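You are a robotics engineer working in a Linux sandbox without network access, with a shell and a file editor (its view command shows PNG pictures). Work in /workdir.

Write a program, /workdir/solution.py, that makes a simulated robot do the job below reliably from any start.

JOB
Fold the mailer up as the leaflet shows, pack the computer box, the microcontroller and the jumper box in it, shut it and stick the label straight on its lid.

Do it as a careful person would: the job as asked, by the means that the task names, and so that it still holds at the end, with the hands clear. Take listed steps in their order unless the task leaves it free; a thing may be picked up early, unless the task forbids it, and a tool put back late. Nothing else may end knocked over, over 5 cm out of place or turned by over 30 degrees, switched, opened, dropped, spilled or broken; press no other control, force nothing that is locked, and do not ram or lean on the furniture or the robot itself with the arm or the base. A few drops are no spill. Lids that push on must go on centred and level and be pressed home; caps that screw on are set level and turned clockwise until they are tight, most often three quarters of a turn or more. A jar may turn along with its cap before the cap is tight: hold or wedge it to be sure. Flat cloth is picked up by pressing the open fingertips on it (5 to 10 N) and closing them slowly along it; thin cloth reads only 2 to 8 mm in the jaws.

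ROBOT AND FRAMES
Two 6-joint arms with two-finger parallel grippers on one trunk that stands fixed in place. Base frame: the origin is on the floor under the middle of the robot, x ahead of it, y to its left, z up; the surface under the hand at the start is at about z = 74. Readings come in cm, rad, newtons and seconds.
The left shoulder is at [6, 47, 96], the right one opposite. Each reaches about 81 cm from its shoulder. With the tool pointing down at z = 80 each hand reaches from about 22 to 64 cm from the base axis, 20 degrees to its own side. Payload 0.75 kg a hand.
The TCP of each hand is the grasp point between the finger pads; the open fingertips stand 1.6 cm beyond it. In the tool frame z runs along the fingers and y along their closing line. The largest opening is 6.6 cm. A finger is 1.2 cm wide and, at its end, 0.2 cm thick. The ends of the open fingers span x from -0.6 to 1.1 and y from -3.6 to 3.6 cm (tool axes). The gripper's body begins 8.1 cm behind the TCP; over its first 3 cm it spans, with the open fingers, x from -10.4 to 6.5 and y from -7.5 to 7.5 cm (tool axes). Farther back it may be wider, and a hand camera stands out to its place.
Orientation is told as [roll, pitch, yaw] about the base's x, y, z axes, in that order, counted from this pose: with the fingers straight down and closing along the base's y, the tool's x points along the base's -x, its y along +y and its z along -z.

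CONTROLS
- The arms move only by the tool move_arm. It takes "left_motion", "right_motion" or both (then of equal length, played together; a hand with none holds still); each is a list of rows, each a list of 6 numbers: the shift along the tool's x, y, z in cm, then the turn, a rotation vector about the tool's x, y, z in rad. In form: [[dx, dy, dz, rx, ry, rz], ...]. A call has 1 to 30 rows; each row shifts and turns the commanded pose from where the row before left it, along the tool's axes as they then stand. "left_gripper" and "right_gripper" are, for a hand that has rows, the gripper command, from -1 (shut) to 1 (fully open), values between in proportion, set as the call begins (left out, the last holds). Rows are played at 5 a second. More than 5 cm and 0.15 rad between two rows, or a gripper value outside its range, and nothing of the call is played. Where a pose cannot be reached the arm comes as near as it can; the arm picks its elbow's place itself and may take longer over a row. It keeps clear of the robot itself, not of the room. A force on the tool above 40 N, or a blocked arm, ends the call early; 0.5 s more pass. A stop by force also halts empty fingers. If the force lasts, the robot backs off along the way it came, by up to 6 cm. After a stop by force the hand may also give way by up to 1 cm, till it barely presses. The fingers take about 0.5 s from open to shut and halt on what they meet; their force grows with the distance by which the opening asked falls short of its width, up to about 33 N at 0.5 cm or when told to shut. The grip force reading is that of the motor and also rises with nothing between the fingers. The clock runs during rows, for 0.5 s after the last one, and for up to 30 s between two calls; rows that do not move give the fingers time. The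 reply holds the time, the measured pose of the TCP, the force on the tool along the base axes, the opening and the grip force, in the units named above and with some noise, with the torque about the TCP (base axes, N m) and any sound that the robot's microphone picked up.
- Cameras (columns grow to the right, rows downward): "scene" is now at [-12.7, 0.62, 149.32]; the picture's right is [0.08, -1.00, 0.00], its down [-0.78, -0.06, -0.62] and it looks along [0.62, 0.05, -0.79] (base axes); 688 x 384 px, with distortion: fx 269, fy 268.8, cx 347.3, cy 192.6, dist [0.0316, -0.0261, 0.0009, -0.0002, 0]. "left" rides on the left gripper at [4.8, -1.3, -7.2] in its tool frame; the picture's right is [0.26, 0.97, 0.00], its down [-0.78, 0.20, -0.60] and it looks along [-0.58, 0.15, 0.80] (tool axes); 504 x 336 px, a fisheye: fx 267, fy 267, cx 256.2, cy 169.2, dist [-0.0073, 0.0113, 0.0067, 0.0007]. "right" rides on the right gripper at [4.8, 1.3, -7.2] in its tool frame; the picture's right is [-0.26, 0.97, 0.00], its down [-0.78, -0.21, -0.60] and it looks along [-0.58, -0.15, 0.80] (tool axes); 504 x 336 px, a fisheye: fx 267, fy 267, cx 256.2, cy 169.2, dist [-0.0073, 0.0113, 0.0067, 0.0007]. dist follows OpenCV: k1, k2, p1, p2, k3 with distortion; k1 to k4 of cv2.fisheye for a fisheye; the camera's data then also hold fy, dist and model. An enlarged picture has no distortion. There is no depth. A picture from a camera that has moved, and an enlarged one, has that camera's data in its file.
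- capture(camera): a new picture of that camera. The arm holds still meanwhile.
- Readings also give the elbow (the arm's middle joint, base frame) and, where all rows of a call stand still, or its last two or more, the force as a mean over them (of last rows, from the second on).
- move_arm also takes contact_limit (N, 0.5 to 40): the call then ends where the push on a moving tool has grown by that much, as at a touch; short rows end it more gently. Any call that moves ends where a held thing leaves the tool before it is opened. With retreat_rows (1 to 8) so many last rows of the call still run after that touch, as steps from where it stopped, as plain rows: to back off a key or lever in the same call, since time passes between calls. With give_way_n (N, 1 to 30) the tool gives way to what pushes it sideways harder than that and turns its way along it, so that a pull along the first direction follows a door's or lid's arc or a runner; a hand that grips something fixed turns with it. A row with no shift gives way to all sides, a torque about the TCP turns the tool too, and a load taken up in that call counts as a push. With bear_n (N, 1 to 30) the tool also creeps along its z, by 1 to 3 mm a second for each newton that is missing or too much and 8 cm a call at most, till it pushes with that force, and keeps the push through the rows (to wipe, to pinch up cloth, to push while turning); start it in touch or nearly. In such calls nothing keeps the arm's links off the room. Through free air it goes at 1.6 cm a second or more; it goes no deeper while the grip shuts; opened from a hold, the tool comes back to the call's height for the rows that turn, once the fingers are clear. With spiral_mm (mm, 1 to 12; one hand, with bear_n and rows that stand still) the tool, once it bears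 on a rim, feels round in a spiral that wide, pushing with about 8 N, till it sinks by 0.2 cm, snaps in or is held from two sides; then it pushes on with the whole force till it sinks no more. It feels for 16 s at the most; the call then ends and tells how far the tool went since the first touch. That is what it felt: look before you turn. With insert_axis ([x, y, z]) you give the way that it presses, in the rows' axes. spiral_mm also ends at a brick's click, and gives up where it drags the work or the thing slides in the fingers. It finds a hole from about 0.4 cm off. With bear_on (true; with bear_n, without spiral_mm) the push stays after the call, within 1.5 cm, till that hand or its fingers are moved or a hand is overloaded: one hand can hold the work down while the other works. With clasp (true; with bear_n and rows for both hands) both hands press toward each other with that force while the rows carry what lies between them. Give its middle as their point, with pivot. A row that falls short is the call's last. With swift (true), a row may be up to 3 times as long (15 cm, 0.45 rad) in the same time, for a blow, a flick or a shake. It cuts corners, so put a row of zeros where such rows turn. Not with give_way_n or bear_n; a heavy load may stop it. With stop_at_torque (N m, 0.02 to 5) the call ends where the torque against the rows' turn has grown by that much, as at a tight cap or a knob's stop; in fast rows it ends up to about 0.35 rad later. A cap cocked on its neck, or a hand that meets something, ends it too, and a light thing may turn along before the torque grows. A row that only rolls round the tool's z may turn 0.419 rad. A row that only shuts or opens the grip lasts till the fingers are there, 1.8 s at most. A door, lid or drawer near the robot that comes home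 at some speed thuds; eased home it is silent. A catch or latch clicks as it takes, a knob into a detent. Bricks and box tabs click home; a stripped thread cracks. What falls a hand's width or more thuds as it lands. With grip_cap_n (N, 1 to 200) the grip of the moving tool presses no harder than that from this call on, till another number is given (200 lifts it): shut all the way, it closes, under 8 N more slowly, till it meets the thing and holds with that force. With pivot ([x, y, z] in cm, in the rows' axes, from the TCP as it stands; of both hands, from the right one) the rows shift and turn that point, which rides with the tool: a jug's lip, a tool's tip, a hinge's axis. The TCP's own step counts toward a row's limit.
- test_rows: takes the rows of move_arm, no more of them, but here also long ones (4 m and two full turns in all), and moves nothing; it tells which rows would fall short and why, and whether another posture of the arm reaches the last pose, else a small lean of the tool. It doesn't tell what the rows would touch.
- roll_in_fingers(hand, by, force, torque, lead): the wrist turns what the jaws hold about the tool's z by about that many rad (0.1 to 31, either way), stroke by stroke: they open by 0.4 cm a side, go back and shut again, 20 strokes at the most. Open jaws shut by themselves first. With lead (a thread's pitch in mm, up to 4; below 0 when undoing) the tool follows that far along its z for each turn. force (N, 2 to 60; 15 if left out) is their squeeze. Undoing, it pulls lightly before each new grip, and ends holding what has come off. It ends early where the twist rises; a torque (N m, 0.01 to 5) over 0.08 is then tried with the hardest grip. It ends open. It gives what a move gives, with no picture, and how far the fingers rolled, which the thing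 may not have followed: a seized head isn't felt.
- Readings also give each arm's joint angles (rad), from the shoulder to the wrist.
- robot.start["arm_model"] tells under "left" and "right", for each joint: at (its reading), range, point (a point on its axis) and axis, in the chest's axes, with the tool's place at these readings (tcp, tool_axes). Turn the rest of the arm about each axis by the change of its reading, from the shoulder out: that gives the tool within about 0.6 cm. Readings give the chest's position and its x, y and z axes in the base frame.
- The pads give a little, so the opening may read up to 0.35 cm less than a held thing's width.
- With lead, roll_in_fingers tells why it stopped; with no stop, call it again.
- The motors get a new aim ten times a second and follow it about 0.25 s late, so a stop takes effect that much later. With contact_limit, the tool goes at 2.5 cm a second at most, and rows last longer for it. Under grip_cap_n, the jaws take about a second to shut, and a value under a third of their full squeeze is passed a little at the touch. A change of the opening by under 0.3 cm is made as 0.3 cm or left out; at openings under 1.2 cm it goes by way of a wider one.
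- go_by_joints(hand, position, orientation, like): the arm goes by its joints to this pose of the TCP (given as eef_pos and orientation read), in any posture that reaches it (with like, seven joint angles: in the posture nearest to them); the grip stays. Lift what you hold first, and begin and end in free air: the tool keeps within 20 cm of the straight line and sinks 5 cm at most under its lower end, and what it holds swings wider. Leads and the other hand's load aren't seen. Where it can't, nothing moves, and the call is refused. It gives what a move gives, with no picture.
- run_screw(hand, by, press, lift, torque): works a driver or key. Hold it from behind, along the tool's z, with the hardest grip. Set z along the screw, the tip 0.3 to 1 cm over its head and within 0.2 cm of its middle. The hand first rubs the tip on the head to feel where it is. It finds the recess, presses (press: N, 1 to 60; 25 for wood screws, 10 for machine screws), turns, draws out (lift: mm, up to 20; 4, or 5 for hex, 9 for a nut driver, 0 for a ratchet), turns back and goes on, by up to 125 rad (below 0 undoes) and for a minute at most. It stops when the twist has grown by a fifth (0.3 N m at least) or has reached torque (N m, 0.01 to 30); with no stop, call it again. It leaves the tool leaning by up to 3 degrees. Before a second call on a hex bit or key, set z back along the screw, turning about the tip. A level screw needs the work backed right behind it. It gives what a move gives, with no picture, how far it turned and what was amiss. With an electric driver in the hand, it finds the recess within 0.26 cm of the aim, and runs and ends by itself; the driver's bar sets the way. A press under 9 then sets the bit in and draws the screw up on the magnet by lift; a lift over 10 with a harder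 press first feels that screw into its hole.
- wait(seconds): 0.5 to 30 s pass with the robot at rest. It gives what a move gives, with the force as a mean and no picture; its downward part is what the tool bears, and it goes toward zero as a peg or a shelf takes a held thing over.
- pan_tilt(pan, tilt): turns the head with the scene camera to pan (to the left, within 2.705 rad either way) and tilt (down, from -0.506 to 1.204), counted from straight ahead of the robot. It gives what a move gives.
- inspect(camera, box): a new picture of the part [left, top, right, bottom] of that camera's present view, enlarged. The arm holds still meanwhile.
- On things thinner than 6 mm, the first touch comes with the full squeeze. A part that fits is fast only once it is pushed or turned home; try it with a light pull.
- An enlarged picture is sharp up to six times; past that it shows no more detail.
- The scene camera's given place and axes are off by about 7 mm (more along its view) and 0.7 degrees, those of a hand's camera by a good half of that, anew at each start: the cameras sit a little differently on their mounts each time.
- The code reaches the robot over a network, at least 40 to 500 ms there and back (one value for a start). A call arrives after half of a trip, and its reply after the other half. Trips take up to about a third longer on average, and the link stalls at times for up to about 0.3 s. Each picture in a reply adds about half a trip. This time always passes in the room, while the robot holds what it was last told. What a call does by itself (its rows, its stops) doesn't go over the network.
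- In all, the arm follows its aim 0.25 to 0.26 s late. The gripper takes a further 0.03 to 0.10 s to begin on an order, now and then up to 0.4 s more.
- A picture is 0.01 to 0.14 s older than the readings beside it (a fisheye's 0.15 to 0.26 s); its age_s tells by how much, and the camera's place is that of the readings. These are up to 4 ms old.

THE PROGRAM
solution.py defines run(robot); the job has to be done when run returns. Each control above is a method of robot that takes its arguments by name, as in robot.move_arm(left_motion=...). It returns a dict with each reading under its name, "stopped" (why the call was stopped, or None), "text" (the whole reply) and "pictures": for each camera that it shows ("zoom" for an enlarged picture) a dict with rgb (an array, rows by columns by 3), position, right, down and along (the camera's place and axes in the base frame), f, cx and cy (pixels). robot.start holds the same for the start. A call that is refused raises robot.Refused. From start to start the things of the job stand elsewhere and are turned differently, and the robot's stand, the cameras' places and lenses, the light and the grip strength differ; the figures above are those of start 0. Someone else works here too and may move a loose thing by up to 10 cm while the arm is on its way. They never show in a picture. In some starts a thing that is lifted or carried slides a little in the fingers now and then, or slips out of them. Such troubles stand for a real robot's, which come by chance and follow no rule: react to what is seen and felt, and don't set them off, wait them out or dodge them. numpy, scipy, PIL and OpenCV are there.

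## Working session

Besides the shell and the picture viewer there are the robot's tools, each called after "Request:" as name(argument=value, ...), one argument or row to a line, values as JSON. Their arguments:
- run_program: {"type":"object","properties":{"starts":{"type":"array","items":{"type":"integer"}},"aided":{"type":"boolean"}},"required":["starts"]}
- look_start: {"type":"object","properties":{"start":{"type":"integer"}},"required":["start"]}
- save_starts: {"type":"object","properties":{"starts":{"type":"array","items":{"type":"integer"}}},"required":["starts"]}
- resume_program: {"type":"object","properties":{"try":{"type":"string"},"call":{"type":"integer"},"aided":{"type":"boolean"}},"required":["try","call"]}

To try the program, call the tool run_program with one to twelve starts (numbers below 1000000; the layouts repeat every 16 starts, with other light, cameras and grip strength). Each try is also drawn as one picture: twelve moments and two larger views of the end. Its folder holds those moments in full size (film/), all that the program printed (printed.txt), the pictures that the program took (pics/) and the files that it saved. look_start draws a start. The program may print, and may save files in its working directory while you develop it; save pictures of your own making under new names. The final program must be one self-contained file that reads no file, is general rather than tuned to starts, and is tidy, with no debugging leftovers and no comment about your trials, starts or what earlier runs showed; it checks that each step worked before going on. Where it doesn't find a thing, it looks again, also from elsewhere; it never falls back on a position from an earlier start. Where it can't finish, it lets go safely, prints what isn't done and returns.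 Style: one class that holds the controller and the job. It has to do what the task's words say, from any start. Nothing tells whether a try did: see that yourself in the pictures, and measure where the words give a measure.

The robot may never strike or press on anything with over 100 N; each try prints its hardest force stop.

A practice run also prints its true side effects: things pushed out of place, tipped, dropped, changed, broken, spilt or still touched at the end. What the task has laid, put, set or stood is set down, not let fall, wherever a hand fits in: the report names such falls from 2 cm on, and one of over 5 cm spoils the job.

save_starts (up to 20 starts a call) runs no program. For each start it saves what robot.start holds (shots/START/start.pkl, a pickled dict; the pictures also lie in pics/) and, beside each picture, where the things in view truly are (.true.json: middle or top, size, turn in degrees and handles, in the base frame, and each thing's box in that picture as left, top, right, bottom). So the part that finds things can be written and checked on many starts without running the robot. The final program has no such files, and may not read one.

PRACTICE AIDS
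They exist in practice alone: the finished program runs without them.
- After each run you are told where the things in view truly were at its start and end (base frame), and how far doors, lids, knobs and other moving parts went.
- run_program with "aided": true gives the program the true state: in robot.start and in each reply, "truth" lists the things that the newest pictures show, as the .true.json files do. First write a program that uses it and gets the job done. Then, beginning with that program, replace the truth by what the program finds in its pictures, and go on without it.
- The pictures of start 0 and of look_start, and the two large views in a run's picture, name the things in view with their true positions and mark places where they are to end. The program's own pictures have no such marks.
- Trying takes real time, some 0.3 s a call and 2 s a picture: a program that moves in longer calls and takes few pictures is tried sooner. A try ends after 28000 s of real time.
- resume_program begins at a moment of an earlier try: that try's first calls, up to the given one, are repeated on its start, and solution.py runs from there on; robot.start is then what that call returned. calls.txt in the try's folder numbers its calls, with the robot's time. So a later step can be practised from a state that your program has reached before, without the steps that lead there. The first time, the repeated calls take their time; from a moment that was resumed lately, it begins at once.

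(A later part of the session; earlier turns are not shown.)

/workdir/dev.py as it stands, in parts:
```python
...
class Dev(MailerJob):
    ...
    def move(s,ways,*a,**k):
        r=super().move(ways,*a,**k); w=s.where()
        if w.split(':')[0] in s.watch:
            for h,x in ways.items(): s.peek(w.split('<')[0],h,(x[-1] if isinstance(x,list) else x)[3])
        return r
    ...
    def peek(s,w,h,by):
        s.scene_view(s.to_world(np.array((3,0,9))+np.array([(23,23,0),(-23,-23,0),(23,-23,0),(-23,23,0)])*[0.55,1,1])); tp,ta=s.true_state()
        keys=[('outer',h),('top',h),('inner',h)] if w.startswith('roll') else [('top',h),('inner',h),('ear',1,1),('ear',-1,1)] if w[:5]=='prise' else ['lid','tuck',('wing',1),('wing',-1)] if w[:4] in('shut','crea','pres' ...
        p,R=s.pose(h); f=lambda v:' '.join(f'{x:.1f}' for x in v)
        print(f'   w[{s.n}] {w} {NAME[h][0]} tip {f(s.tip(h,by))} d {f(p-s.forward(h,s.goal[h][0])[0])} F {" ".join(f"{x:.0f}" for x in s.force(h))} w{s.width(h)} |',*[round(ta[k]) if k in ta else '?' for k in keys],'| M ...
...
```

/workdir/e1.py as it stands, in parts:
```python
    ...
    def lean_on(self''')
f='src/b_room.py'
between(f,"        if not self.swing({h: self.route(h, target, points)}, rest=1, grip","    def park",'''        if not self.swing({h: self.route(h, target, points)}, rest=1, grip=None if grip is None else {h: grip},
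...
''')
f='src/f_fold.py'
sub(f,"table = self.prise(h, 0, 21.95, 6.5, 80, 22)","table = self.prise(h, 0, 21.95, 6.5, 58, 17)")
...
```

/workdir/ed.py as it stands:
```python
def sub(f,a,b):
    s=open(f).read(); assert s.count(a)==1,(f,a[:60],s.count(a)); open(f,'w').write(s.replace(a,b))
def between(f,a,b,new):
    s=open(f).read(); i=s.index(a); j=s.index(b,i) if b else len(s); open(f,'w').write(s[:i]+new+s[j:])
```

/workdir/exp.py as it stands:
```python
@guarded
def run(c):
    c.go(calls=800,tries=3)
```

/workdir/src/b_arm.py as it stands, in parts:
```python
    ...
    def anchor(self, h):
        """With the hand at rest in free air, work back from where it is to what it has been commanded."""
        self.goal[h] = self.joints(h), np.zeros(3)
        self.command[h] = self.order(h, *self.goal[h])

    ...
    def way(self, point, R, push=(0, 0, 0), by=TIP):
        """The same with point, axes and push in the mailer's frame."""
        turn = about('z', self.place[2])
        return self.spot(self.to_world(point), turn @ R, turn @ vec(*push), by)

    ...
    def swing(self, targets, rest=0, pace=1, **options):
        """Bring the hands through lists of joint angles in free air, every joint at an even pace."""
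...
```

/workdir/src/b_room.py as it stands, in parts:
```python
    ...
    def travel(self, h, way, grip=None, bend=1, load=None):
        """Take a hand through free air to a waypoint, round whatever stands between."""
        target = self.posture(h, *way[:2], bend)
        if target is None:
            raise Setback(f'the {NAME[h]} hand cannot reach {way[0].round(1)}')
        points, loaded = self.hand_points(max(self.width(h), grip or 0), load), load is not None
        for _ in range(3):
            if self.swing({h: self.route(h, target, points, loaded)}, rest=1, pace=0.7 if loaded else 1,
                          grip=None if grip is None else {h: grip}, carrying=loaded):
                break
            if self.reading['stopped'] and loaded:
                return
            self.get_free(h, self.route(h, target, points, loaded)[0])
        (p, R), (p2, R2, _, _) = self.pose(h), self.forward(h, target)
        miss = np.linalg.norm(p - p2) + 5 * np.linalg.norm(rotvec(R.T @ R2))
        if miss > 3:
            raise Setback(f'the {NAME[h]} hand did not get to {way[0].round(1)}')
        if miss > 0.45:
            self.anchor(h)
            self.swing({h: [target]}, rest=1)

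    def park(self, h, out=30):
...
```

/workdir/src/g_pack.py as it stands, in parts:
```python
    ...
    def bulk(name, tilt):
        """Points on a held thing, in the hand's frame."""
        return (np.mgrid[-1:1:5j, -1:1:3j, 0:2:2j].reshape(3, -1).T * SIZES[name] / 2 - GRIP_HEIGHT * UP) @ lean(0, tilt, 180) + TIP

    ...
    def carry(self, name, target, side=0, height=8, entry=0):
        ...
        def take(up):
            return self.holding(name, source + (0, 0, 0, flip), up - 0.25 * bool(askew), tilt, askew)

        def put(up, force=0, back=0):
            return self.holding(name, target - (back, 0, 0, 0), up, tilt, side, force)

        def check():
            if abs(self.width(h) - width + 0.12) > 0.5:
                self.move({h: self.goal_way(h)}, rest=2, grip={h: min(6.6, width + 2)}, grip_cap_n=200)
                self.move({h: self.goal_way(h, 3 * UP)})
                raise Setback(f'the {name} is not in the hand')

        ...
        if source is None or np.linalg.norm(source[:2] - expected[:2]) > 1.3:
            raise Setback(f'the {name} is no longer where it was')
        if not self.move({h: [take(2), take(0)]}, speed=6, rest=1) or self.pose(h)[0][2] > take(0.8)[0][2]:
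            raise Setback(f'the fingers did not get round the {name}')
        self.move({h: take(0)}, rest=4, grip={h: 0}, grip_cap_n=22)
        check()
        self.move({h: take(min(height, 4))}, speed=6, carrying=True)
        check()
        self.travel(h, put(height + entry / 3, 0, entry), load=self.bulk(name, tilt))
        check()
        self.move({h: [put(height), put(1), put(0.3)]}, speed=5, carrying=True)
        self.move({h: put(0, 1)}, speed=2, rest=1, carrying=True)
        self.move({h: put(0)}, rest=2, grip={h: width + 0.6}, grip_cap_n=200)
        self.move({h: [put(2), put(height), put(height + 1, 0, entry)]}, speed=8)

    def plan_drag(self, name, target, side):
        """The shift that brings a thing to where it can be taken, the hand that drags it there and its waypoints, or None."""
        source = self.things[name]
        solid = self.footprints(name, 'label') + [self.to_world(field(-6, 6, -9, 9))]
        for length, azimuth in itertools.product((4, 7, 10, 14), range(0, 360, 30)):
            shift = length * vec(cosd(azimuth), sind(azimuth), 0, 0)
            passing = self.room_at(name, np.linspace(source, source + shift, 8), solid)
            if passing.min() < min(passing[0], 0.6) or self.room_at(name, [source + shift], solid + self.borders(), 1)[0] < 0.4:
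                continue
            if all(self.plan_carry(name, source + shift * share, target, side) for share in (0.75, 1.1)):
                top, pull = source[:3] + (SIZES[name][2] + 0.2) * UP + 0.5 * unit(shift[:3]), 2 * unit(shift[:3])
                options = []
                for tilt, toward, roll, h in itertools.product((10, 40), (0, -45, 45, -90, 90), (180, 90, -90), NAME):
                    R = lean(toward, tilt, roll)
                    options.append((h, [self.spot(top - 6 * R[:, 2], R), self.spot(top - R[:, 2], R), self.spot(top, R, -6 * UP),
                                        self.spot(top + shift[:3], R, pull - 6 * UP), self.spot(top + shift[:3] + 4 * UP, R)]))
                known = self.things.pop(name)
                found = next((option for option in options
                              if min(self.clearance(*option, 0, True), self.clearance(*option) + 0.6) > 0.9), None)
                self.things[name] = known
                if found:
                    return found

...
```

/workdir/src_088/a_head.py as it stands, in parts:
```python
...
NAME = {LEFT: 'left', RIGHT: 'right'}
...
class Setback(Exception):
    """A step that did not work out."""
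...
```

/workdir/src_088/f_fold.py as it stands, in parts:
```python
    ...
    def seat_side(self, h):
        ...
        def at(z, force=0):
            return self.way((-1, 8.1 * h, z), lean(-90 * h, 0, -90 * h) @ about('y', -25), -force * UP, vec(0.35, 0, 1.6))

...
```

```bash
cd /workdir && python3 - <<'E'
from ed import *
sub('src/b_room.py','''        """Take a hand through free air to a waypoint, round whatever stands between."""''','''        """Take a hand through free air to a waypoint, round whatever stands between. Returns whether a load got there."""''')
sub('src/b_room.py','''            if self.reading['stopped'] and loaded:
                return
''','''            if self.reading['stopped'] and loaded:
                return False
''')
sub('src/b_room.py','''        if miss > 3:
            raise Setback(f'the {NAME[h]} hand did not get to {way[0].round(1)}')
        if miss > 0.45:
            self.anchor(h)
            self.swing({h: [target]}, rest=1)
''','''        if miss > 3 and not loaded:
            raise Setback(f'the {NAME[h]} hand did not get to {way[0].round(1)}')
        if 0.45 < miss <= 3:
            self.anchor(h)
            self.swing({h: [target]}, rest=1)
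        return miss <= 3
''')
between('src/g_pack.py','        self.travel(h, put(height + entry / 3','    def plan_drag','''        arrived = self.travel(h, put(height + entry / 3, 0, entry), load=self.bulk(name, tilt))
        check()
        if not arrived:
            self.travel(h, take(4), load=self.bulk(name, tilt))
            self.move({h: take(0)}, speed=4, rest=1, carrying=True)
            raise Setback(f'the way of the {name} was blocked')
        self.move({h: [put(height), put(1), put(0.3)]}, speed=5, carrying=True)
        self.move({h: put(0, 1)}, speed=2, rest=1, carrying=True)
        self.move({h: put(0)}, rest=2, grip={h: width + 0.6}, grip_cap_n=200)
        self.move({h: [put(2), put(height), put(height + 1, 0, entry)]}, speed=8)

''')
sub('src/f_fold.py',"self.way((-1, 8.1 * h, z)","self.way((-1, 8.2 * h, z)")
sub('dev.py',"keys=[('outer',h),('top',h),('inner',h)] if w.startswith('roll')","keys=[('outer',h),('top',h),('inner',h)] if w.startswith(('roll','seat'))")
E
printf '@guarded\ndef run(c):\n    c.watch=("seat_side",); c.go(calls=800,tries=3)\n' > exp.py; python3 build.py; export OMP_NUM_THREADS=1; timeout 400 python3 t24.py 14 8 | cut -c1-200; for s in 48 50 54 58 59 60 51; do echo "-- $s"; ./lg.sh 088 $s . 130 | grep -B3 -A0 "^setback" | grep -v "^--" | grep -v "BAD place" | head -8; done | grep -v locate
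```

```text
The job is done.
The job is done.
14: calls 371 rows 2960 41s
   reach: park jumper box [ 59.2  36.2 134. ] -> [ 59.7  36.2 314. ]
   reach: park microcontroller [ 25.3 -14.7 156. ] -> [ 25.3 -14.7 156. ]
   reach: park computer box [ 43.2  32.3 -84. ] -> [ 51.2  34.3 -84. ]
   fold_ear:1208<turn_ears_in:1689 h-1 [('label', 0.3)]
   fold_ear:1209<turn_ears_in:1689 h-1 [('label', 0.1), ('feeder', 0.5)]
   fold_ear:1211<turn_ears_in:1689 h-1 [('label', 0.2), ('feeder', 0.9)]
   fold_ear:1209<turn_ears_in:1689 h-1 [('label', 0.2), ('feeder', 0.4)]
   fold_ear:1211<turn_ears_in:1689 h-1 [('label', -0.3), ('feeder', 0.4)]
   raise_side:1226<stand_side:1701 h-1 [('label', 0.5)]
   roll_side:1280<lock_side:1717 h-1 [('label', 0.2), ('feeder', 0.9)]
   roll_side:1282<lock_side:1717 h-1 [('label', 0.5)]
   fold_wing:1487<turn_wing_in:1747 h-1 [('label', 0.3)]
   fold_wing:1489<turn_wing_in:1747 h-1 [('label', 0.5)]
   reach: hold_wall option 1
8: calls 364 rows 2946 47s
   reach: park jumper box [ 61.5  22.4 -94. ] -> [ 61.5  22.4 -94. ]
   reach: park microcontroller [ 25.2 -29.3  91. ] -> [ 26.2 -31.3 264. ]
   reach: park computer box [ 47.9  13.7 -77. ] -> [ 51.9  15.7 -77. ]
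   prise:1109<lift_ear:1118 h1 [('deck', -1.2)]
   prise:1110<lift_ear:1118 h1 [('deck', -0.8)]
   fold_ear:1211<turn_ears_in:1689 h-1 [('label', -0.3), ('feeder', 0.5)]
   raise_side:1226<stand_side:1701 h-1 [('label', 0.5)]
   reach: hold_wall option 1
-- 48
 [36] jumper box scene [59.2 17.5 62. ] err [0.2 0.7 0. ]
 [38] jumper box hand None err None
 BAD thing [55.6, 22.0, 74.8] -122.0 0
setback: the jumper box is no longer where it was
 [402] computer box scene [53.3 15.5 -5.6] err [0.1 0.5 1.4]
 [405] computer box hand [53.3 15.5 -6.2] err [0.1 0.5 0.8]
setback: the left hand did not get to [33.3 1.4 84.7]
-- 50
 [36] computer box scene [44.2 27.4 -82.3] err [-0.4 0.5 0.7]
 [38] computer box hand None err None
 BAD thing [50.9, 24.1, 74.8] -78.0 0
setback: the computer box is no longer where it was
-- 54
 [66] computer box scene [49.5 22.7 -90.7] err [0.9 -0. 1.3]
 [68] computer box hand None err None
 BAD thing [54.0, 23.4, 74.8] -90.0 0
setback: the computer box is no longer where it was
 [425] microcontroller scene [41.7 -26. -51.7] err [1.2 0.1 1.3]
 [427] microcontroller hand [41.8 -25.8 -51.8] err [1.3 0.3 1.2]
 NOTE 431 travel:530<carry:1364 ['heard: thud', 'stopped in row 8 (right hand): the held thing left the tool; the commanded pose i
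setback: the microcontroller is not in the hand
-- 58
 [406] computer box scene [59.7 32.3 -78. ] err [0. 0.3 1. ]
 [409] computer box hand None err None
 BAD thing [54.3, 31.8, 74.8] -80.0 0
setback: the computer box is no longer where it was
-- 59
 [36] jumper box scene [56.9 28.1 75.7] err [0.3 -0.2 -0.3]
 [38] jumper box hand None err None
 BAD thing [53.7, 32.8, 74.8] -104.0 0
setback: the jumper box is no longer where it was
setback: the mailer was lost from sight
setback: the mailer was lost from sight
-- 60
 BAD thing [58.3, 8.8, 74.8] -172.0 0
 [445] jumper box hand [58.9 8.7 7.5] err [0.6 -0.1 -0.5]
 [448] jumper box hand [58.9 8.9 7. ] err [0.6 0.1 -1. ]
setback: the jumper box is not in the hand
-- 51
 [304-314] raise_side -1 M [34.7, 7.2] -3.0 {'Rinner': 19}
setback: a side panel did not come up
```

```bash
cd /workdir && cat exp.py && wc -l src/*.py && tail -5 solution.py
```

```text
@guarded
def run(c):
    c.watch=("seat_side",); c.go(calls=800,tries=3)
   187 src/a_head.py
   232 src/b_arm.py
   163 src/b_room.py
   222 src/c_see.py
   167 src/d_survey.py
   122 src/e_place.py
   217 src/f_fold.py
   118 src/g_pack.py
   119 src/h_shut.py
    72 src/i_label.py
   177 src/j_job.py
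     4 src/z_run.py
  1800 total
        for h in NAME: c.jump(h,c.joints(h))
    return c
@guarded
def run(c):
    c.watch=("seat_side",); c.go(calls=800,tries=3)
```

Request:
run_program(
  starts=[64,65,67,69,72,73,75,77,78,79,88,94],
  aided=true,
)

```text
start 64: the program ran to its end; ended at 1134 s after 558 calls; force stops 1, the hardest at 43 N; side effects: none; picture: runs/089_start64/film.png
truly, at the start (base frame, cm): mailer middle [29.5, -3.5, 74.1], turned -97.0 degrees; computer box middle [44.5, 16.0, 74.8], turned -68.0 degrees; mailer inside top [29.9, -3.6, 74.3], turned -97.0 degrees; microcontroller middle [27.9, -30.6, 74.8], turned -17.0 degrees; jumper box middle [59.0, 16.8, 74.8], turned -118.0 degrees; label middle [41.1, -26.2, 81.6], turned -89.0 degrees; label feeder middle [47.2, -26.2, 77.7], turned -89.0 degrees; scorched cell middle [47.0, -40.1, 75.9], turned -90.0 degrees; red thumb nut middle [37.5, -47.8, 79.3], turned -90.0 degrees; mailer right lid wing middle [45.6, -15.7, 74.1], turned to 0.0 degrees (shut 90.0, open 0.0); mailer right back ear middle [36.7, -15.5, 74.1], turned to 0.0 degrees (shut 90.0, open 0.0); cell middle [47.0, -45.1, 75.9], turned -90.0 degrees; mailer right inner wall middle [27.1, -22.3, 74.1], turned to 0.0 degrees (shut 90.0, open 0.0); mailer right wall top middle [27.6, -18.9, 74.1], turned to 0.0 degrees (shut 90.0, open 0.0); mailer right outer wall middle [28.0, -15.4, 74.1], turned to -0.0 degrees (shut 90.0, open 0.0); mailer left outer wall middle [31.1, 8.4, 74.1], turned to -0.0 degrees (shut 90.0, open 0.0)
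truly, at the end (base frame, cm): mailer middle [33.2, 1.0, 74.1], turned -95.0 degrees; label middle [32.5, -0.7, 80.4], turned -95.0 degrees; white frame sheet middle [33.5, 32.0, 75.4], turned -92.0 degrees; sheet rest middle [39.0, 32.0, 74.6], turned -90.0 degrees; brown spacer sheet middle [44.5, 32.0, 75.4], turned -91.0 degrees; label feeder middle [47.2, -26.1, 77.7], turned -90.0 degrees; brass thumb nut middle [28.5, 44.2, 75.4], turned 90.0 degrees; red thumb nut middle [37.5, -47.8, 79.3], turned -90.0 degrees; mailer left wall top middle [33.8, 9.5, 80.4], turned to 91.9 degrees (shut 90.0, open 0.0); mailer right wall top middle [32.5, -7.5, 80.5], turned to 82.9 degrees (shut 90.0, open 0.0); brass thumb nut middle [28.5, 48.4, 75.4], turned 90.0 degrees; mailer left outer wall middle [33.9, 9.8, 77.3], turned to 89.6 degrees (shut 90.0, open 0.0); mailer left front ear middle [30.7, 9.7, 77.2], turned to 89.5 degrees (shut 90.0, open 0.0); mailer right outer wall middle [32.5, -7.8, 77.3], turned to 89.6 degrees (shut 90.0, open 0.0); mailer left inner wall middle [33.8, 9.1, 77.3], turned to 87.4 degrees (shut 90.0, open 0.0); mailer left lid wing middle [33.9, 8.4, 77.9], turned to 96.8 degrees (shut 90.0, open 0.0)
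truly, parts that move: mailer right lid wing turns from 90 (shut) to 0 (open) degrees: 0 at the start, -7.1 to 164.3 on the way, 97.9 at the end; mailer right back ear turns from 90 (shut) to 0 (open) degrees: 0 at the start, -20.1 to 155.8 on the way, 89.5 at the end; mailer right inner wall turns from 90 (shut) to 0 (open) degrees: 0 at the start, 0 to 110.4 on the way, 96.4 at the end; mailer right wall top turns from 90 (shut) to 0 (open) degrees: 0 at the start, -0.3 to 99.1 on the way, 82.9 at the end; mailer right outer wall turns from 90 (shut) to 0 (open) degrees: -0 at the start, -0.2 to 90.5 on the way, 89.6 at the end; mailer left outer wall turns from 90 (shut) to 0 (open) degrees: -0 at the start, -0 to 90.6 on the way, 89.6 at the end; mailer left inner wall turns from 90 (shut) to 0 (open) degrees: 0 at the start, -0.5 to 109.9 on the way, 87.4 at the end; mailer left wall top turns from 90 (shut) to 0 (open) degrees: 0 at the start, -0.2 to 100.1 on the way, 91.9 at the end

start 65: the program ran to its end; ended at 1491 s after 647 calls; force stops 0; side effects: none; picture: runs/089_start65/film.png
truly, at the start (base frame, cm): mailer middle [34.2, -3.4, 74.1], turned -108.0 degrees; computer box middle [50.5, 10.4, 74.8], turned -82.0 degrees; mailer inside top [34.6, -3.5, 74.3], turned -108.0 degrees; microcontroller middle [40.4, -33.8, 74.8], turned -27.0 degrees; jumper box middle [60.7, 13.7, 74.8], turned 8.0 degrees; label middle [48.8, -32.9, 81.6], turned -89.0 degrees; mailer right back ear middle [39.2, -16.5, 74.1], turned to -0.0 degrees (shut 90.0, open 0.0); mailer right wall top middle [29.6, -18.2, 74.2], turned to 0.0 degrees (shut 90.0, open 0.0); mailer right inner wall middle [28.5, -21.4, 74.2], turned to 0.0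 degrees (shut 90.0, open 0.0); mailer right outer wall middle [30.6, -14.8, 74.2], turned to 0.0 degrees (shut 90.0, open 0.0); mailer right lid wing middle [47.9, -18.2, 74.1], turned to 0.0 degrees (shut 90.0, open 0.0); mailer back wall middle [42.6, -6.1, 74.1], turned to -0.0 degrees (shut 90.0, open 0.0); mailer right front ear middle [22.7, -11.2, 74.2], turned to -0.0 degrees (shut 90.0, open 0.0); label feeder middle [54.9, -32.8, 77.7], turned -89.0 degrees; mailer lid middle [50.9, -8.7, 74.1], turned to 0.0 degrees (shut 90.0, open 0.0); mailer left front ear middle [29.3, 9.7, 74.1], turned to -0.0 degrees (shut 90.0, open 0.0)
truly, at the end (base frame, cm): mailer middle [34.8, -0.8, 74.1], turned -91.0 degrees; label middle [34.6, -2.8, 80.4], turned -92.0 degrees; white frame sheet middle [38.5, 27.0, 75.4], turned -92.0 degrees; brass thumb nut middle [33.5, 39.2, 75.4], turned 90.0 degrees; brass thumb nut middle [33.5, 43.4, 75.4], turned 90.0 degrees; sheet rest middle [44.0, 27.0, 74.6], turned -90.0 degrees; peg strip middle [33.5, 45.5, 74.7], turned -90.0 degrees; mailer right wall top middle [34.6, -9.4, 80.4], turned to 93.0 degrees (shut 90.0, open 0.0); brass thumb nut middle [33.5, 47.6, 75.4], turned 90.0 degrees; brown spacer sheet middle [49.5, 27.0, 75.4], turned -91.0 degrees; mailer right outer wall middle [34.6, -9.7, 77.3], turned to 89.6 degrees (shut 90.0, open 0.0); mailer left wall top middle [35.0, 7.7, 80.5], turned to 85.4 degrees (shut 90.0, open 0.0); mailer right front ear middle [31.5, -9.3, 77.2], turned to 89.5 degrees (shut 90.0, open 0.0); mailer right inner wall middle [34.6, -9.0, 77.3], turned to 86.3 degrees (shut 90.0, open 0.0); oak back plate middle [43.8, 45.5, 75.6], turned -90.0 degrees; mailer right lid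 wing middle [34.8, -8.3, 77.9], turned to 97.0 degrees (shut 90.0, open 0.0)
truly, parts that move: mailer right back ear turns from 90 (shut) to 0 (open) degrees: -0 at the start, -23 to 145.5 on the way, 89.5 at the end; mailer right wall top turns from 90 (shut) to 0 (open) degrees: 0 at the start, -0.3 to 100 on the way, 93 at the end; mailer right inner wall turns from 90 (shut) to 0 (open) degrees: 0 at the start, 0 to 106.7 on the way, 86.3 at the end; mailer right outer wall turns from 90 (shut) to 0 (open) degrees: 0 at the start, -0.2 to 90.5 on the way, 89.6 at the end; mailer right lid wing turns from 90 (shut) to 0 (open) degrees: 0 at the start, -1.4 to 162.7 on the way, 97 at the end; mailer back wall turns from 90 (shut) to 0 (open) degrees: -0 at the start, -0.1 to 108.6 on the way, 90.9 at the end; mailer right front ear turns from 90 (shut) to 0 (open) degrees: -0 at the start, -21 to 162 on the way, 89.5 at the end; mailer lid turns from 90 (shut) to 0 (open) degrees: 0 at the start, -5.2 to 91.5 on the way, 91.5 at the end

start 67: the program ran to its end; ended at 1216 s after 570 calls; force stops 0; side effects: none; picture: runs/089_start67/film.png
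truly, at the start (base frame, cm): mailer middle [34.5, -0.3, 74.1], turned -94.0 degrees; computer box middle [49.2, 21.6, 74.8], turned -86.0 degrees; mailer inside top [34.9, -0.3, 74.3], turned -94.0 degrees; microcontroller middle [29.3, -25.9, 74.8], turned 1.0 degrees; jumper box middle [62.8, 24.2, 74.8], turned -38.0 degrees; label middle [47.9, -23.3, 81.6], turned -80.0 degrees; mailer left outer wall middle [35.4, 11.7, 74.1], turned to -0.0 degrees (shut 90.0, open 0.0); mailer left wall top middle [35.7, 15.2, 74.1], turned to 0.0 degrees (shut 90.0, open 0.0); mailer left front ear middle [26.7, 11.4, 74.1], turned to -0.0 degrees (shut 90.0, open 0.0); mailer left inner wall middle [35.9, 18.6, 74.1], turned to 0.0 degrees (shut 90.0, open 0.0); mailer right wall top middle [33.4, -15.7, 74.1], turned to 0.0 degrees (shut 90.0, open 0.0); mailer right outer wall middle [33.6, -12.2, 74.1], turned to -0.0 degrees (shut 90.0, open 0.0); mailer right inner wall middle [33.1, -19.1, 74.1], turned to 0.0 degrees (shut 90.0, open 0.0); mailer left back ear middle [44.0, 10.0, 74.1], turned to 0.0 degrees (shut 90.0, open 0.0); mailer right front ear middle [25.0, -10.6, 74.1], turned to -0.0 degrees (shut 90.0, open 0.0); mailer front wall middle [25.8, 0.4, 74.1], turned to 0.0 degrees (shut 90.0, open 0.0)
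truly, at the end (base frame, cm): mailer middle [34.2, 2.5, 74.1], turned -94.0 degrees; label middle [34.0, 0.7, 80.4], turned -95.0 degrees; white frame sheet middle [38.5, 37.0, 75.4], turned -92.0 degrees; red thumb nut middle [42.5, -42.8, 79.3], turned -90.0 degrees; sheet rest middle [44.0, 37.0, 74.6], turned -90.0 degrees; mailer left wall top middle [34.8, 11.0, 80.4], turned to 91.5 degrees (shut 90.0, open 0.0); brass thumb nut middle [33.5, 49.2, 75.4], turned 90.0 degrees; mailer right wall top middle [33.5, -6.0, 80.4], turned to 92.4 degrees (shut 90.0, open 0.0); mailer left front ear middle [31.7, 11.3, 77.2], turned to 89.5 degrees (shut 90.0, open 0.0); mailer left outer wall middle [34.9, 11.4, 77.3], turned to 89.6 degrees (shut 90.0, open 0.0); brown spacer sheet middle [49.5, 37.0, 75.4], turned -91.0 degrees; mailer left inner wall middle [34.8, 10.7, 77.3], turned to 87.8 degrees (shut 90.0, open 0.0); mailer left lid wing middle [34.9, 10.0, 77.9], turned to 95.1 degrees (shut 90.0, open 0.0); battery case lid middle [42.5, -49.0, 79.7], turned -90.0 degrees; scorched cell middle [52.0, -35.1, 75.9], turned -90.0 degrees; mailer right outer wall middle [33.5, -6.3, 77.3], turned to 89.6 degrees (shut 90.0, open 0.0)
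truly, parts that move: mailer left outer wall turns from 90 (shut) to 0 (open) degrees: -0 at the start, -0 to 90.6 on the way, 89.6 at the end; mailer left wall top turns from 90 (shut) to 0 (open) degrees: 0 at the start, -0.1 to 99.6 on the way, 91.5 at the end; mailer left front ear turns from 90 (shut) to 0 (open) degrees: -0 at the start, -26.4 to 160.7 on the way, 89.5 at the end; mailer left inner wall turns from 90 (shut) to 0 (open) degrees: 0 at the start, -0.2 to 109.6 on the way, 87.8 at the end; mailer right wall top turns from 90 (shut) to 0 (open) degrees: 0 at the start, -0.2 to 99.9 on the way, 92.4 at the end; mailer right outer wall turns from 90 (shut) to 0 (open) degrees: -0 at the start, -2.7 to 90.4 on the way, 89.6 at the end; mailer right inner wall turns from 90 (shut) to 0 (open) degrees: 0 at the start, -0.1 to 110 on the way, 87 at the end; mailer left back ear turns from 90 (shut) to 0 (open) degrees: 0 at the start, -30 to 144.6 on the way, 89.5 at the end

start 69: the program ran to its end; ended at 1256 s after 613 calls; force stops 0; side effects: none; picture: runs/089_start69/film.png
truly, at the start (base frame, cm): mailer middle [27.0, 8.5, 74.1], turned -99.0 degrees; computer box middle [45.9, 25.5, 74.8], turned -110.0 degrees; mailer inside top [27.4, 8.5, 74.3], turned -99.0 degrees; microcontroller middle [31.9, -17.9, 74.8], turned 122.0 degrees; jumper box middle [56.3, 22.4, 74.8], turned 139.0 degrees; label middle [41.7, -18.4, 81.6], turned -89.0 degrees; mailer right back ear middle [33.9, -3.7, 74.1], turned to 0.0 degrees (shut 90.0, open 0.0); mailer right lid wing middle [42.8, -4.0, 74.1], turned to 0.0 degrees (shut 90.0, open 0.0); mailer right wall top middle [24.7, -6.8, 74.1], turned to 0.0 degrees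 (shut 90.0, open 0.0); mailer right outer wall middle [25.2, -3.3, 74.1], turned to -0.0 degrees (shut 90.0, open 0.0); mailer left lid wing middle [45.8, 15.8, 74.1], turned to 0.0 degrees (shut 90.0, open 0.0); mailer right inner wall middle [24.2, -10.2, 74.1], turned to 0.0 degrees (shut 90.0, open 0.0); mailer left back ear middle [37.3, 18.1, 74.1], turned to 0.0 degrees (shut 90.0, open 0.0); label feeder middle [47.8, -18.3, 77.7], turned -89.0 degrees; mailer back wall middle [35.8, 7.2, 74.1], turned to -0.0 degrees (shut 90.0, open 0.0); brown spacer sheet middle [44.5, 42.0, 75.4], turned -91.0 degrees
truly, at the end (base frame, cm): mailer middle [33.1, 8.5, 74.1], turned -93.0 degrees; label middle [32.8, 6.6, 80.4], turned -95.0 degrees; white frame sheet middle [33.5, 42.0, 75.4], turned -92.0 degrees; red thumb nut middle [37.5, -37.8, 79.3], turned -90.0 degrees; sheet rest middle [39.0, 42.0, 74.6], turned -90.0 degrees; mailer left wall top middle [33.6, 17.1, 80.5], turned to 85.5 degrees (shut 90.0, open 0.0); brown spacer sheet middle [44.5, 42.0, 75.4], turned -91.0 degrees; scorched cell middle [47.0, -30.1, 75.9], turned -90.0 degrees; mailer left outer wall middle [33.7, 17.4, 77.3], turned to 89.6 degrees (shut 90.0, open 0.0); label feeder middle [47.8, -18.3, 77.7], turned -90.0 degrees; mailer left front ear middle [30.5, 17.2, 77.2], turned to 89.5 degrees (shut 90.0, open 0.0); mailer left inner wall middle [33.6, 16.7, 77.4], turned to 93.9 degrees (shut 90.0, open 0.0); battery case lid middle [37.5, -44.0, 79.7], turned -90.0 degrees; mailer left lid wing middle [33.7, 16.0, 77.9], turned to 96.0 degrees (shut 90.0, open 0.0); battery case middle [37.5, -44.0, 77.2], turned -90.0 degrees; brass thumb nut middle [28.5, 54.2, 75.4],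 turned 90.0 degrees
truly, parts that move: mailer right back ear turns from 90 (shut) to 0 (open) degrees: 0 at the start, -18.6 to 157 on the way, 89.5 at the end; mailer right lid wing turns from 90 (shut) to 0 (open) degrees: 0 at the start, -15.5 to 165.3 on the way, 98.6 at the end; mailer right wall top turns from 90 (shut) to 0 (open) degrees: 0 at the start, -0.3 to 98.8 on the way, 85.4 at the end; mailer right outer wall turns from 90 (shut) to 0 (open) degrees: -0 at the start, -0.3 to 90.7 on the way, 89.6 at the end; mailer left lid wing turns from 90 (shut) to 0 (open) degrees: 0 at the start, 0 to 161.3 on the way, 96 at the end; mailer right inner wall turns from 90 (shut) to 0 (open) degrees: 0 at the start, 0 to 110.4 on the way, 93.9 at the end; mailer left back ear turns from 90 (shut) to 0 (open) degrees: 0 at the start, -27.2 to 143.8 on the way, 89.5 at the end; mailer back wall turns from 90 (shut) to 0 (open) degrees: -0 at the start, -0 to 107.7 on the way, 90.9 at the end

start 72: the program ran to its end; ended at 897 s after 478 calls; force stops 0; side effects: none; picture: runs/089_start72/film.png
truly, at the start (base frame, cm): mailer middle [32.7, -8.4, 74.1], turned -82.0 degrees; computer box middle [47.8, 13.7, 74.8], turned -77.0 degrees; mailer inside top [33.1, -8.3, 74.3], turned -82.0 degrees; microcontroller middle [25.2, -29.3, 74.8], turned 91.0 degrees; jumper box middle [61.5, 22.5, 74.8], turned -94.0 degrees; label middle [41.1, -27.3, 81.6], turned -85.0 degrees; mailer left wall top middle [30.5, 6.9, 74.1], turned to 0.0 degrees (shut 90.0, open 0.0); mailer left inner wall middle [30.1, 10.3, 74.1], turned to 0.0 degrees (shut 90.0, open 0.0); mailer left outer wall middle [31.0, 3.5, 74.1], turned to -0.0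 degrees (shut 90.0, open 0.0); mailer left back ear middle [39.7, 3.7, 74.1], turned to 0.0 degrees (shut 90.0, open 0.0); label feeder middle [47.1, -26.8, 77.7], turned -85.0 degrees; mailer right wall top middle [34.9, -23.7, 74.1], turned to 0.0 degrees (shut 90.0, open 0.0); mailer left front ear middle [22.6, 1.3, 74.1], turned to -0.0 degrees (shut 90.0, open 0.0); mailer right outer wall middle [34.4, -20.3, 74.1], turned to -0.0 degrees (shut 90.0, open 0.0); mailer right inner wall middle [35.3, -27.1, 74.1], turned to 0.0 degrees (shut 90.0, open 0.0); mailer left lid wing middle [48.6, 4.0, 74.1], turned to 0.0 degrees (shut 90.0, open 0.0)
truly, at the end (base frame, cm): mailer middle [34.0, 0.6, 74.1], turned -95.0 degrees; computer box middle [34.8, 3.1, 75.1], turned -5.0 degrees; mailer inside top [34.4, 0.6, 74.3], turned -95.0 degrees; microcontroller middle [18.4, -28.0, 74.8], turned 86.0 degrees; jumper box middle [61.5, 22.5, 74.8], turned -94.0 degrees; label middle [41.1, -27.3, 81.6], turned -85.0 degrees; white frame sheet middle [33.5, 32.0, 75.4], turned -92.0 degrees; sheet rest middle [39.0, 32.0, 74.6], turned -90.0 degrees; brown spacer sheet middle [44.5, 32.0, 75.4], turned -91.0 degrees; label feeder middle [47.1, -26.8, 77.7], turned -85.0 degrees; mailer right lid wing middle [38.9, -9.9, 86.0], turned to -0.9 degrees (shut 90.0, open 0.0); brass thumb nut middle [28.5, 44.2, 75.4], turned 90.0 degrees; red thumb nut middle [37.5, -47.8, 79.3], turned -90.0 degrees; mailer left lid wing middle [40.3, 10.1, 86.0], turned to 7.3 degrees (shut 90.0, open 0.0); scorched cell middle [47.0, -40.0, 75.9], turned -90.0 degrees; mailer left wall top middle [34.8, 9.1, 80.5], turned to 85.3 degrees (shut 90.0, open 0.0)
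truly, parts that move: mailer left wall top turns from 90 (shut) to 0 (open) degrees: 0 at the start, -0.2 to 100 on the way, 85.3 at the end; mailer left inner wall turns from 90 (shut) to 0 (open) degrees: 0 at the start, -0.5 to 109.9 on the way, 94.1 at the end; mailer left outer wall turns from 90 (shut) to 0 (open) degrees: -0 at the start, -0 to 90.4 on the way, 89.6 at the end; mailer left back ear turns from 90 (shut) to 0 (open) degrees: 0 at the start, -26.2 to 145.9 on the way, 89.5 at the end; mailer right wall top turns from 90 (shut) to 0 (open) degrees: 0 at the start, -0.4 to 99.8 on the way, 88 at the end; mailer left front ear turns from 90 (shut) to 0 (open) degrees: -0 at the start, -27.3 to 159 on the way, 89.5 at the end; mailer right outer wall turns from 90 (shut) to 0 (open) degrees: -0 at the start, -0.2 to 90.5 on the way, 89.6 at the end; mailer right inner wall turns from 90 (shut) to 0 (open) degrees: 0 at the start, 0 to 110.2 on the way, 91.4 at the end

start 73: the program ran to its end; ended at 1172 s after 572 calls; force stops 0; side effects: none; picture: runs/089_start73/film.png
truly, at the start (base frame, cm): mailer middle [32.7, 7.8, 74.1], turned -99.0 degrees; computer box middle [52.4, 25.5, 74.8], turned -31.0 degrees; mailer inside top [33.1, 7.7, 74.3], turned -99.0 degrees; microcontroller middle [42.0, -11.7, 74.8], turned -8.0 degrees; jumper box middle [65.5, 31.0, 74.8], turned -8.0 degrees; label middle [47.4, -18.1, 81.6], turned -85.0 degrees; mailer right wall top middle [30.4, -7.5, 74.1], turned to 0.0 degrees (shut 90.0, open 0.0); mailer right outer wall middle [30.9, -4.1, 74.1], turned to -0.0 degrees (shut 90.0, open 0.0); mailer right inner wall middle [29.9, -10.9, 74.1], turned to 0.0 degrees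 (shut 90.0, open 0.0); mailer right front ear middle [22.5, -1.8, 74.1], turned to -0.0 degrees (shut 90.0, open 0.0); mailer right back ear middle [39.6, -4.4, 74.1], turned to 0.0 degrees (shut 90.0, open 0.0); mailer left wall top middle [35.0, 23.1, 74.1], turned to 0.0 degrees (shut 90.0, open 0.0); mailer left outer wall middle [34.4, 19.7, 74.1], turned to -0.0 degrees (shut 90.0, open 0.0); mailer front wall middle [24.0, 9.1, 74.1], turned to 0.0 degrees (shut 90.0, open 0.0); mailer left inner wall middle [35.5, 26.5, 74.1], turned to 0.0 degrees (shut 90.0, open 0.0); mailer left back ear middle [42.9, 17.4, 74.1], turned to 0.0 degrees (shut 90.0, open 0.0)
truly, at the end (base frame, cm): mailer middle [34.1, 9.0, 74.1], turned -97.0 degrees; label middle [33.8, 7.3, 80.4], turned -98.0 degrees; white frame sheet middle [38.5, 42.0, 75.4], turned -92.0 degrees; red thumb nut middle [42.5, -37.8, 79.3], turned -90.0 degrees; mailer left wall top middle [35.1, 17.5, 80.4], turned to 91.9 degrees (shut 90.0, open 0.0); sheet rest middle [44.0, 42.0, 74.6], turned -90.0 degrees; mailer left front ear middle [31.9, 17.8, 77.2], turned to 89.5 degrees (shut 90.0, open 0.0); mailer left outer wall middle [35.1, 17.8, 77.3], turned to 89.6 degrees (shut 90.0, open 0.0); mailer left inner wall middle [35.1, 17.1, 77.3], turned to 87.5 degrees (shut 90.0, open 0.0); mailer left lid wing middle [35.1, 16.5, 77.9], turned to 93.8 degrees (shut 90.0, open 0.0); battery case lid middle [42.5, -44.0, 79.7], turned -90.0 degrees; brown spacer sheet middle [49.5, 42.0, 75.4], turned -91.0 degrees; brass thumb nut middle [33.5, 54.2, 75.4], turned 90.0 degrees; scorched cell middle [52.0, -30.1, 75.9], turned -90.0 degrees; battery case middle [42.5, -44.0, 77.2], turned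 -90.0 degrees; label feeder middle [53.5, -17.5, 77.7], turned -85.0 degrees
truly, parts that move: mailer right wall top turns from 90 (shut) to 0 (open) degrees: 0 at the start, -0.4 to 100 on the way, 92.9 at the end; mailer right outer wall turns from 90 (shut) to 0 (open) degrees: -0 at the start, -0.4 to 90.7 on the way, 89.6 at the end; mailer right inner wall turns from 90 (shut) to 0 (open) degrees: 0 at the start, 0 to 110.2 on the way, 86.4 at the end; mailer right front ear turns from 90 (shut) to 0 (open) degrees: -0 at the start, -21.6 to 171.1 on the way, 89.5 at the end; mailer right back ear turns from 90 (shut) to 0 (open) degrees: 0 at the start, -20.1 to 150.6 on the way, 89.5 at the end; mailer left wall top turns from 90 (shut) to 0 (open) degrees: 0 at the start, -0.1 to 99.4 on the way, 91.9 at the end; mailer left outer wall turns from 90 (shut) to 0 (open) degrees: -0 at the start, -0 to 90.5 on the way, 89.6 at the end; mailer front wall turns from 90 (shut) to 0 (open) degrees: 0 at the start, 0 to 108.6 on the way, 89.3 at the end

start 75: the program ran to its end; ended at 1177 s after 570 calls; force stops 1, the hardest at 42 N; side effects: none; picture: runs/089_start75/film.png
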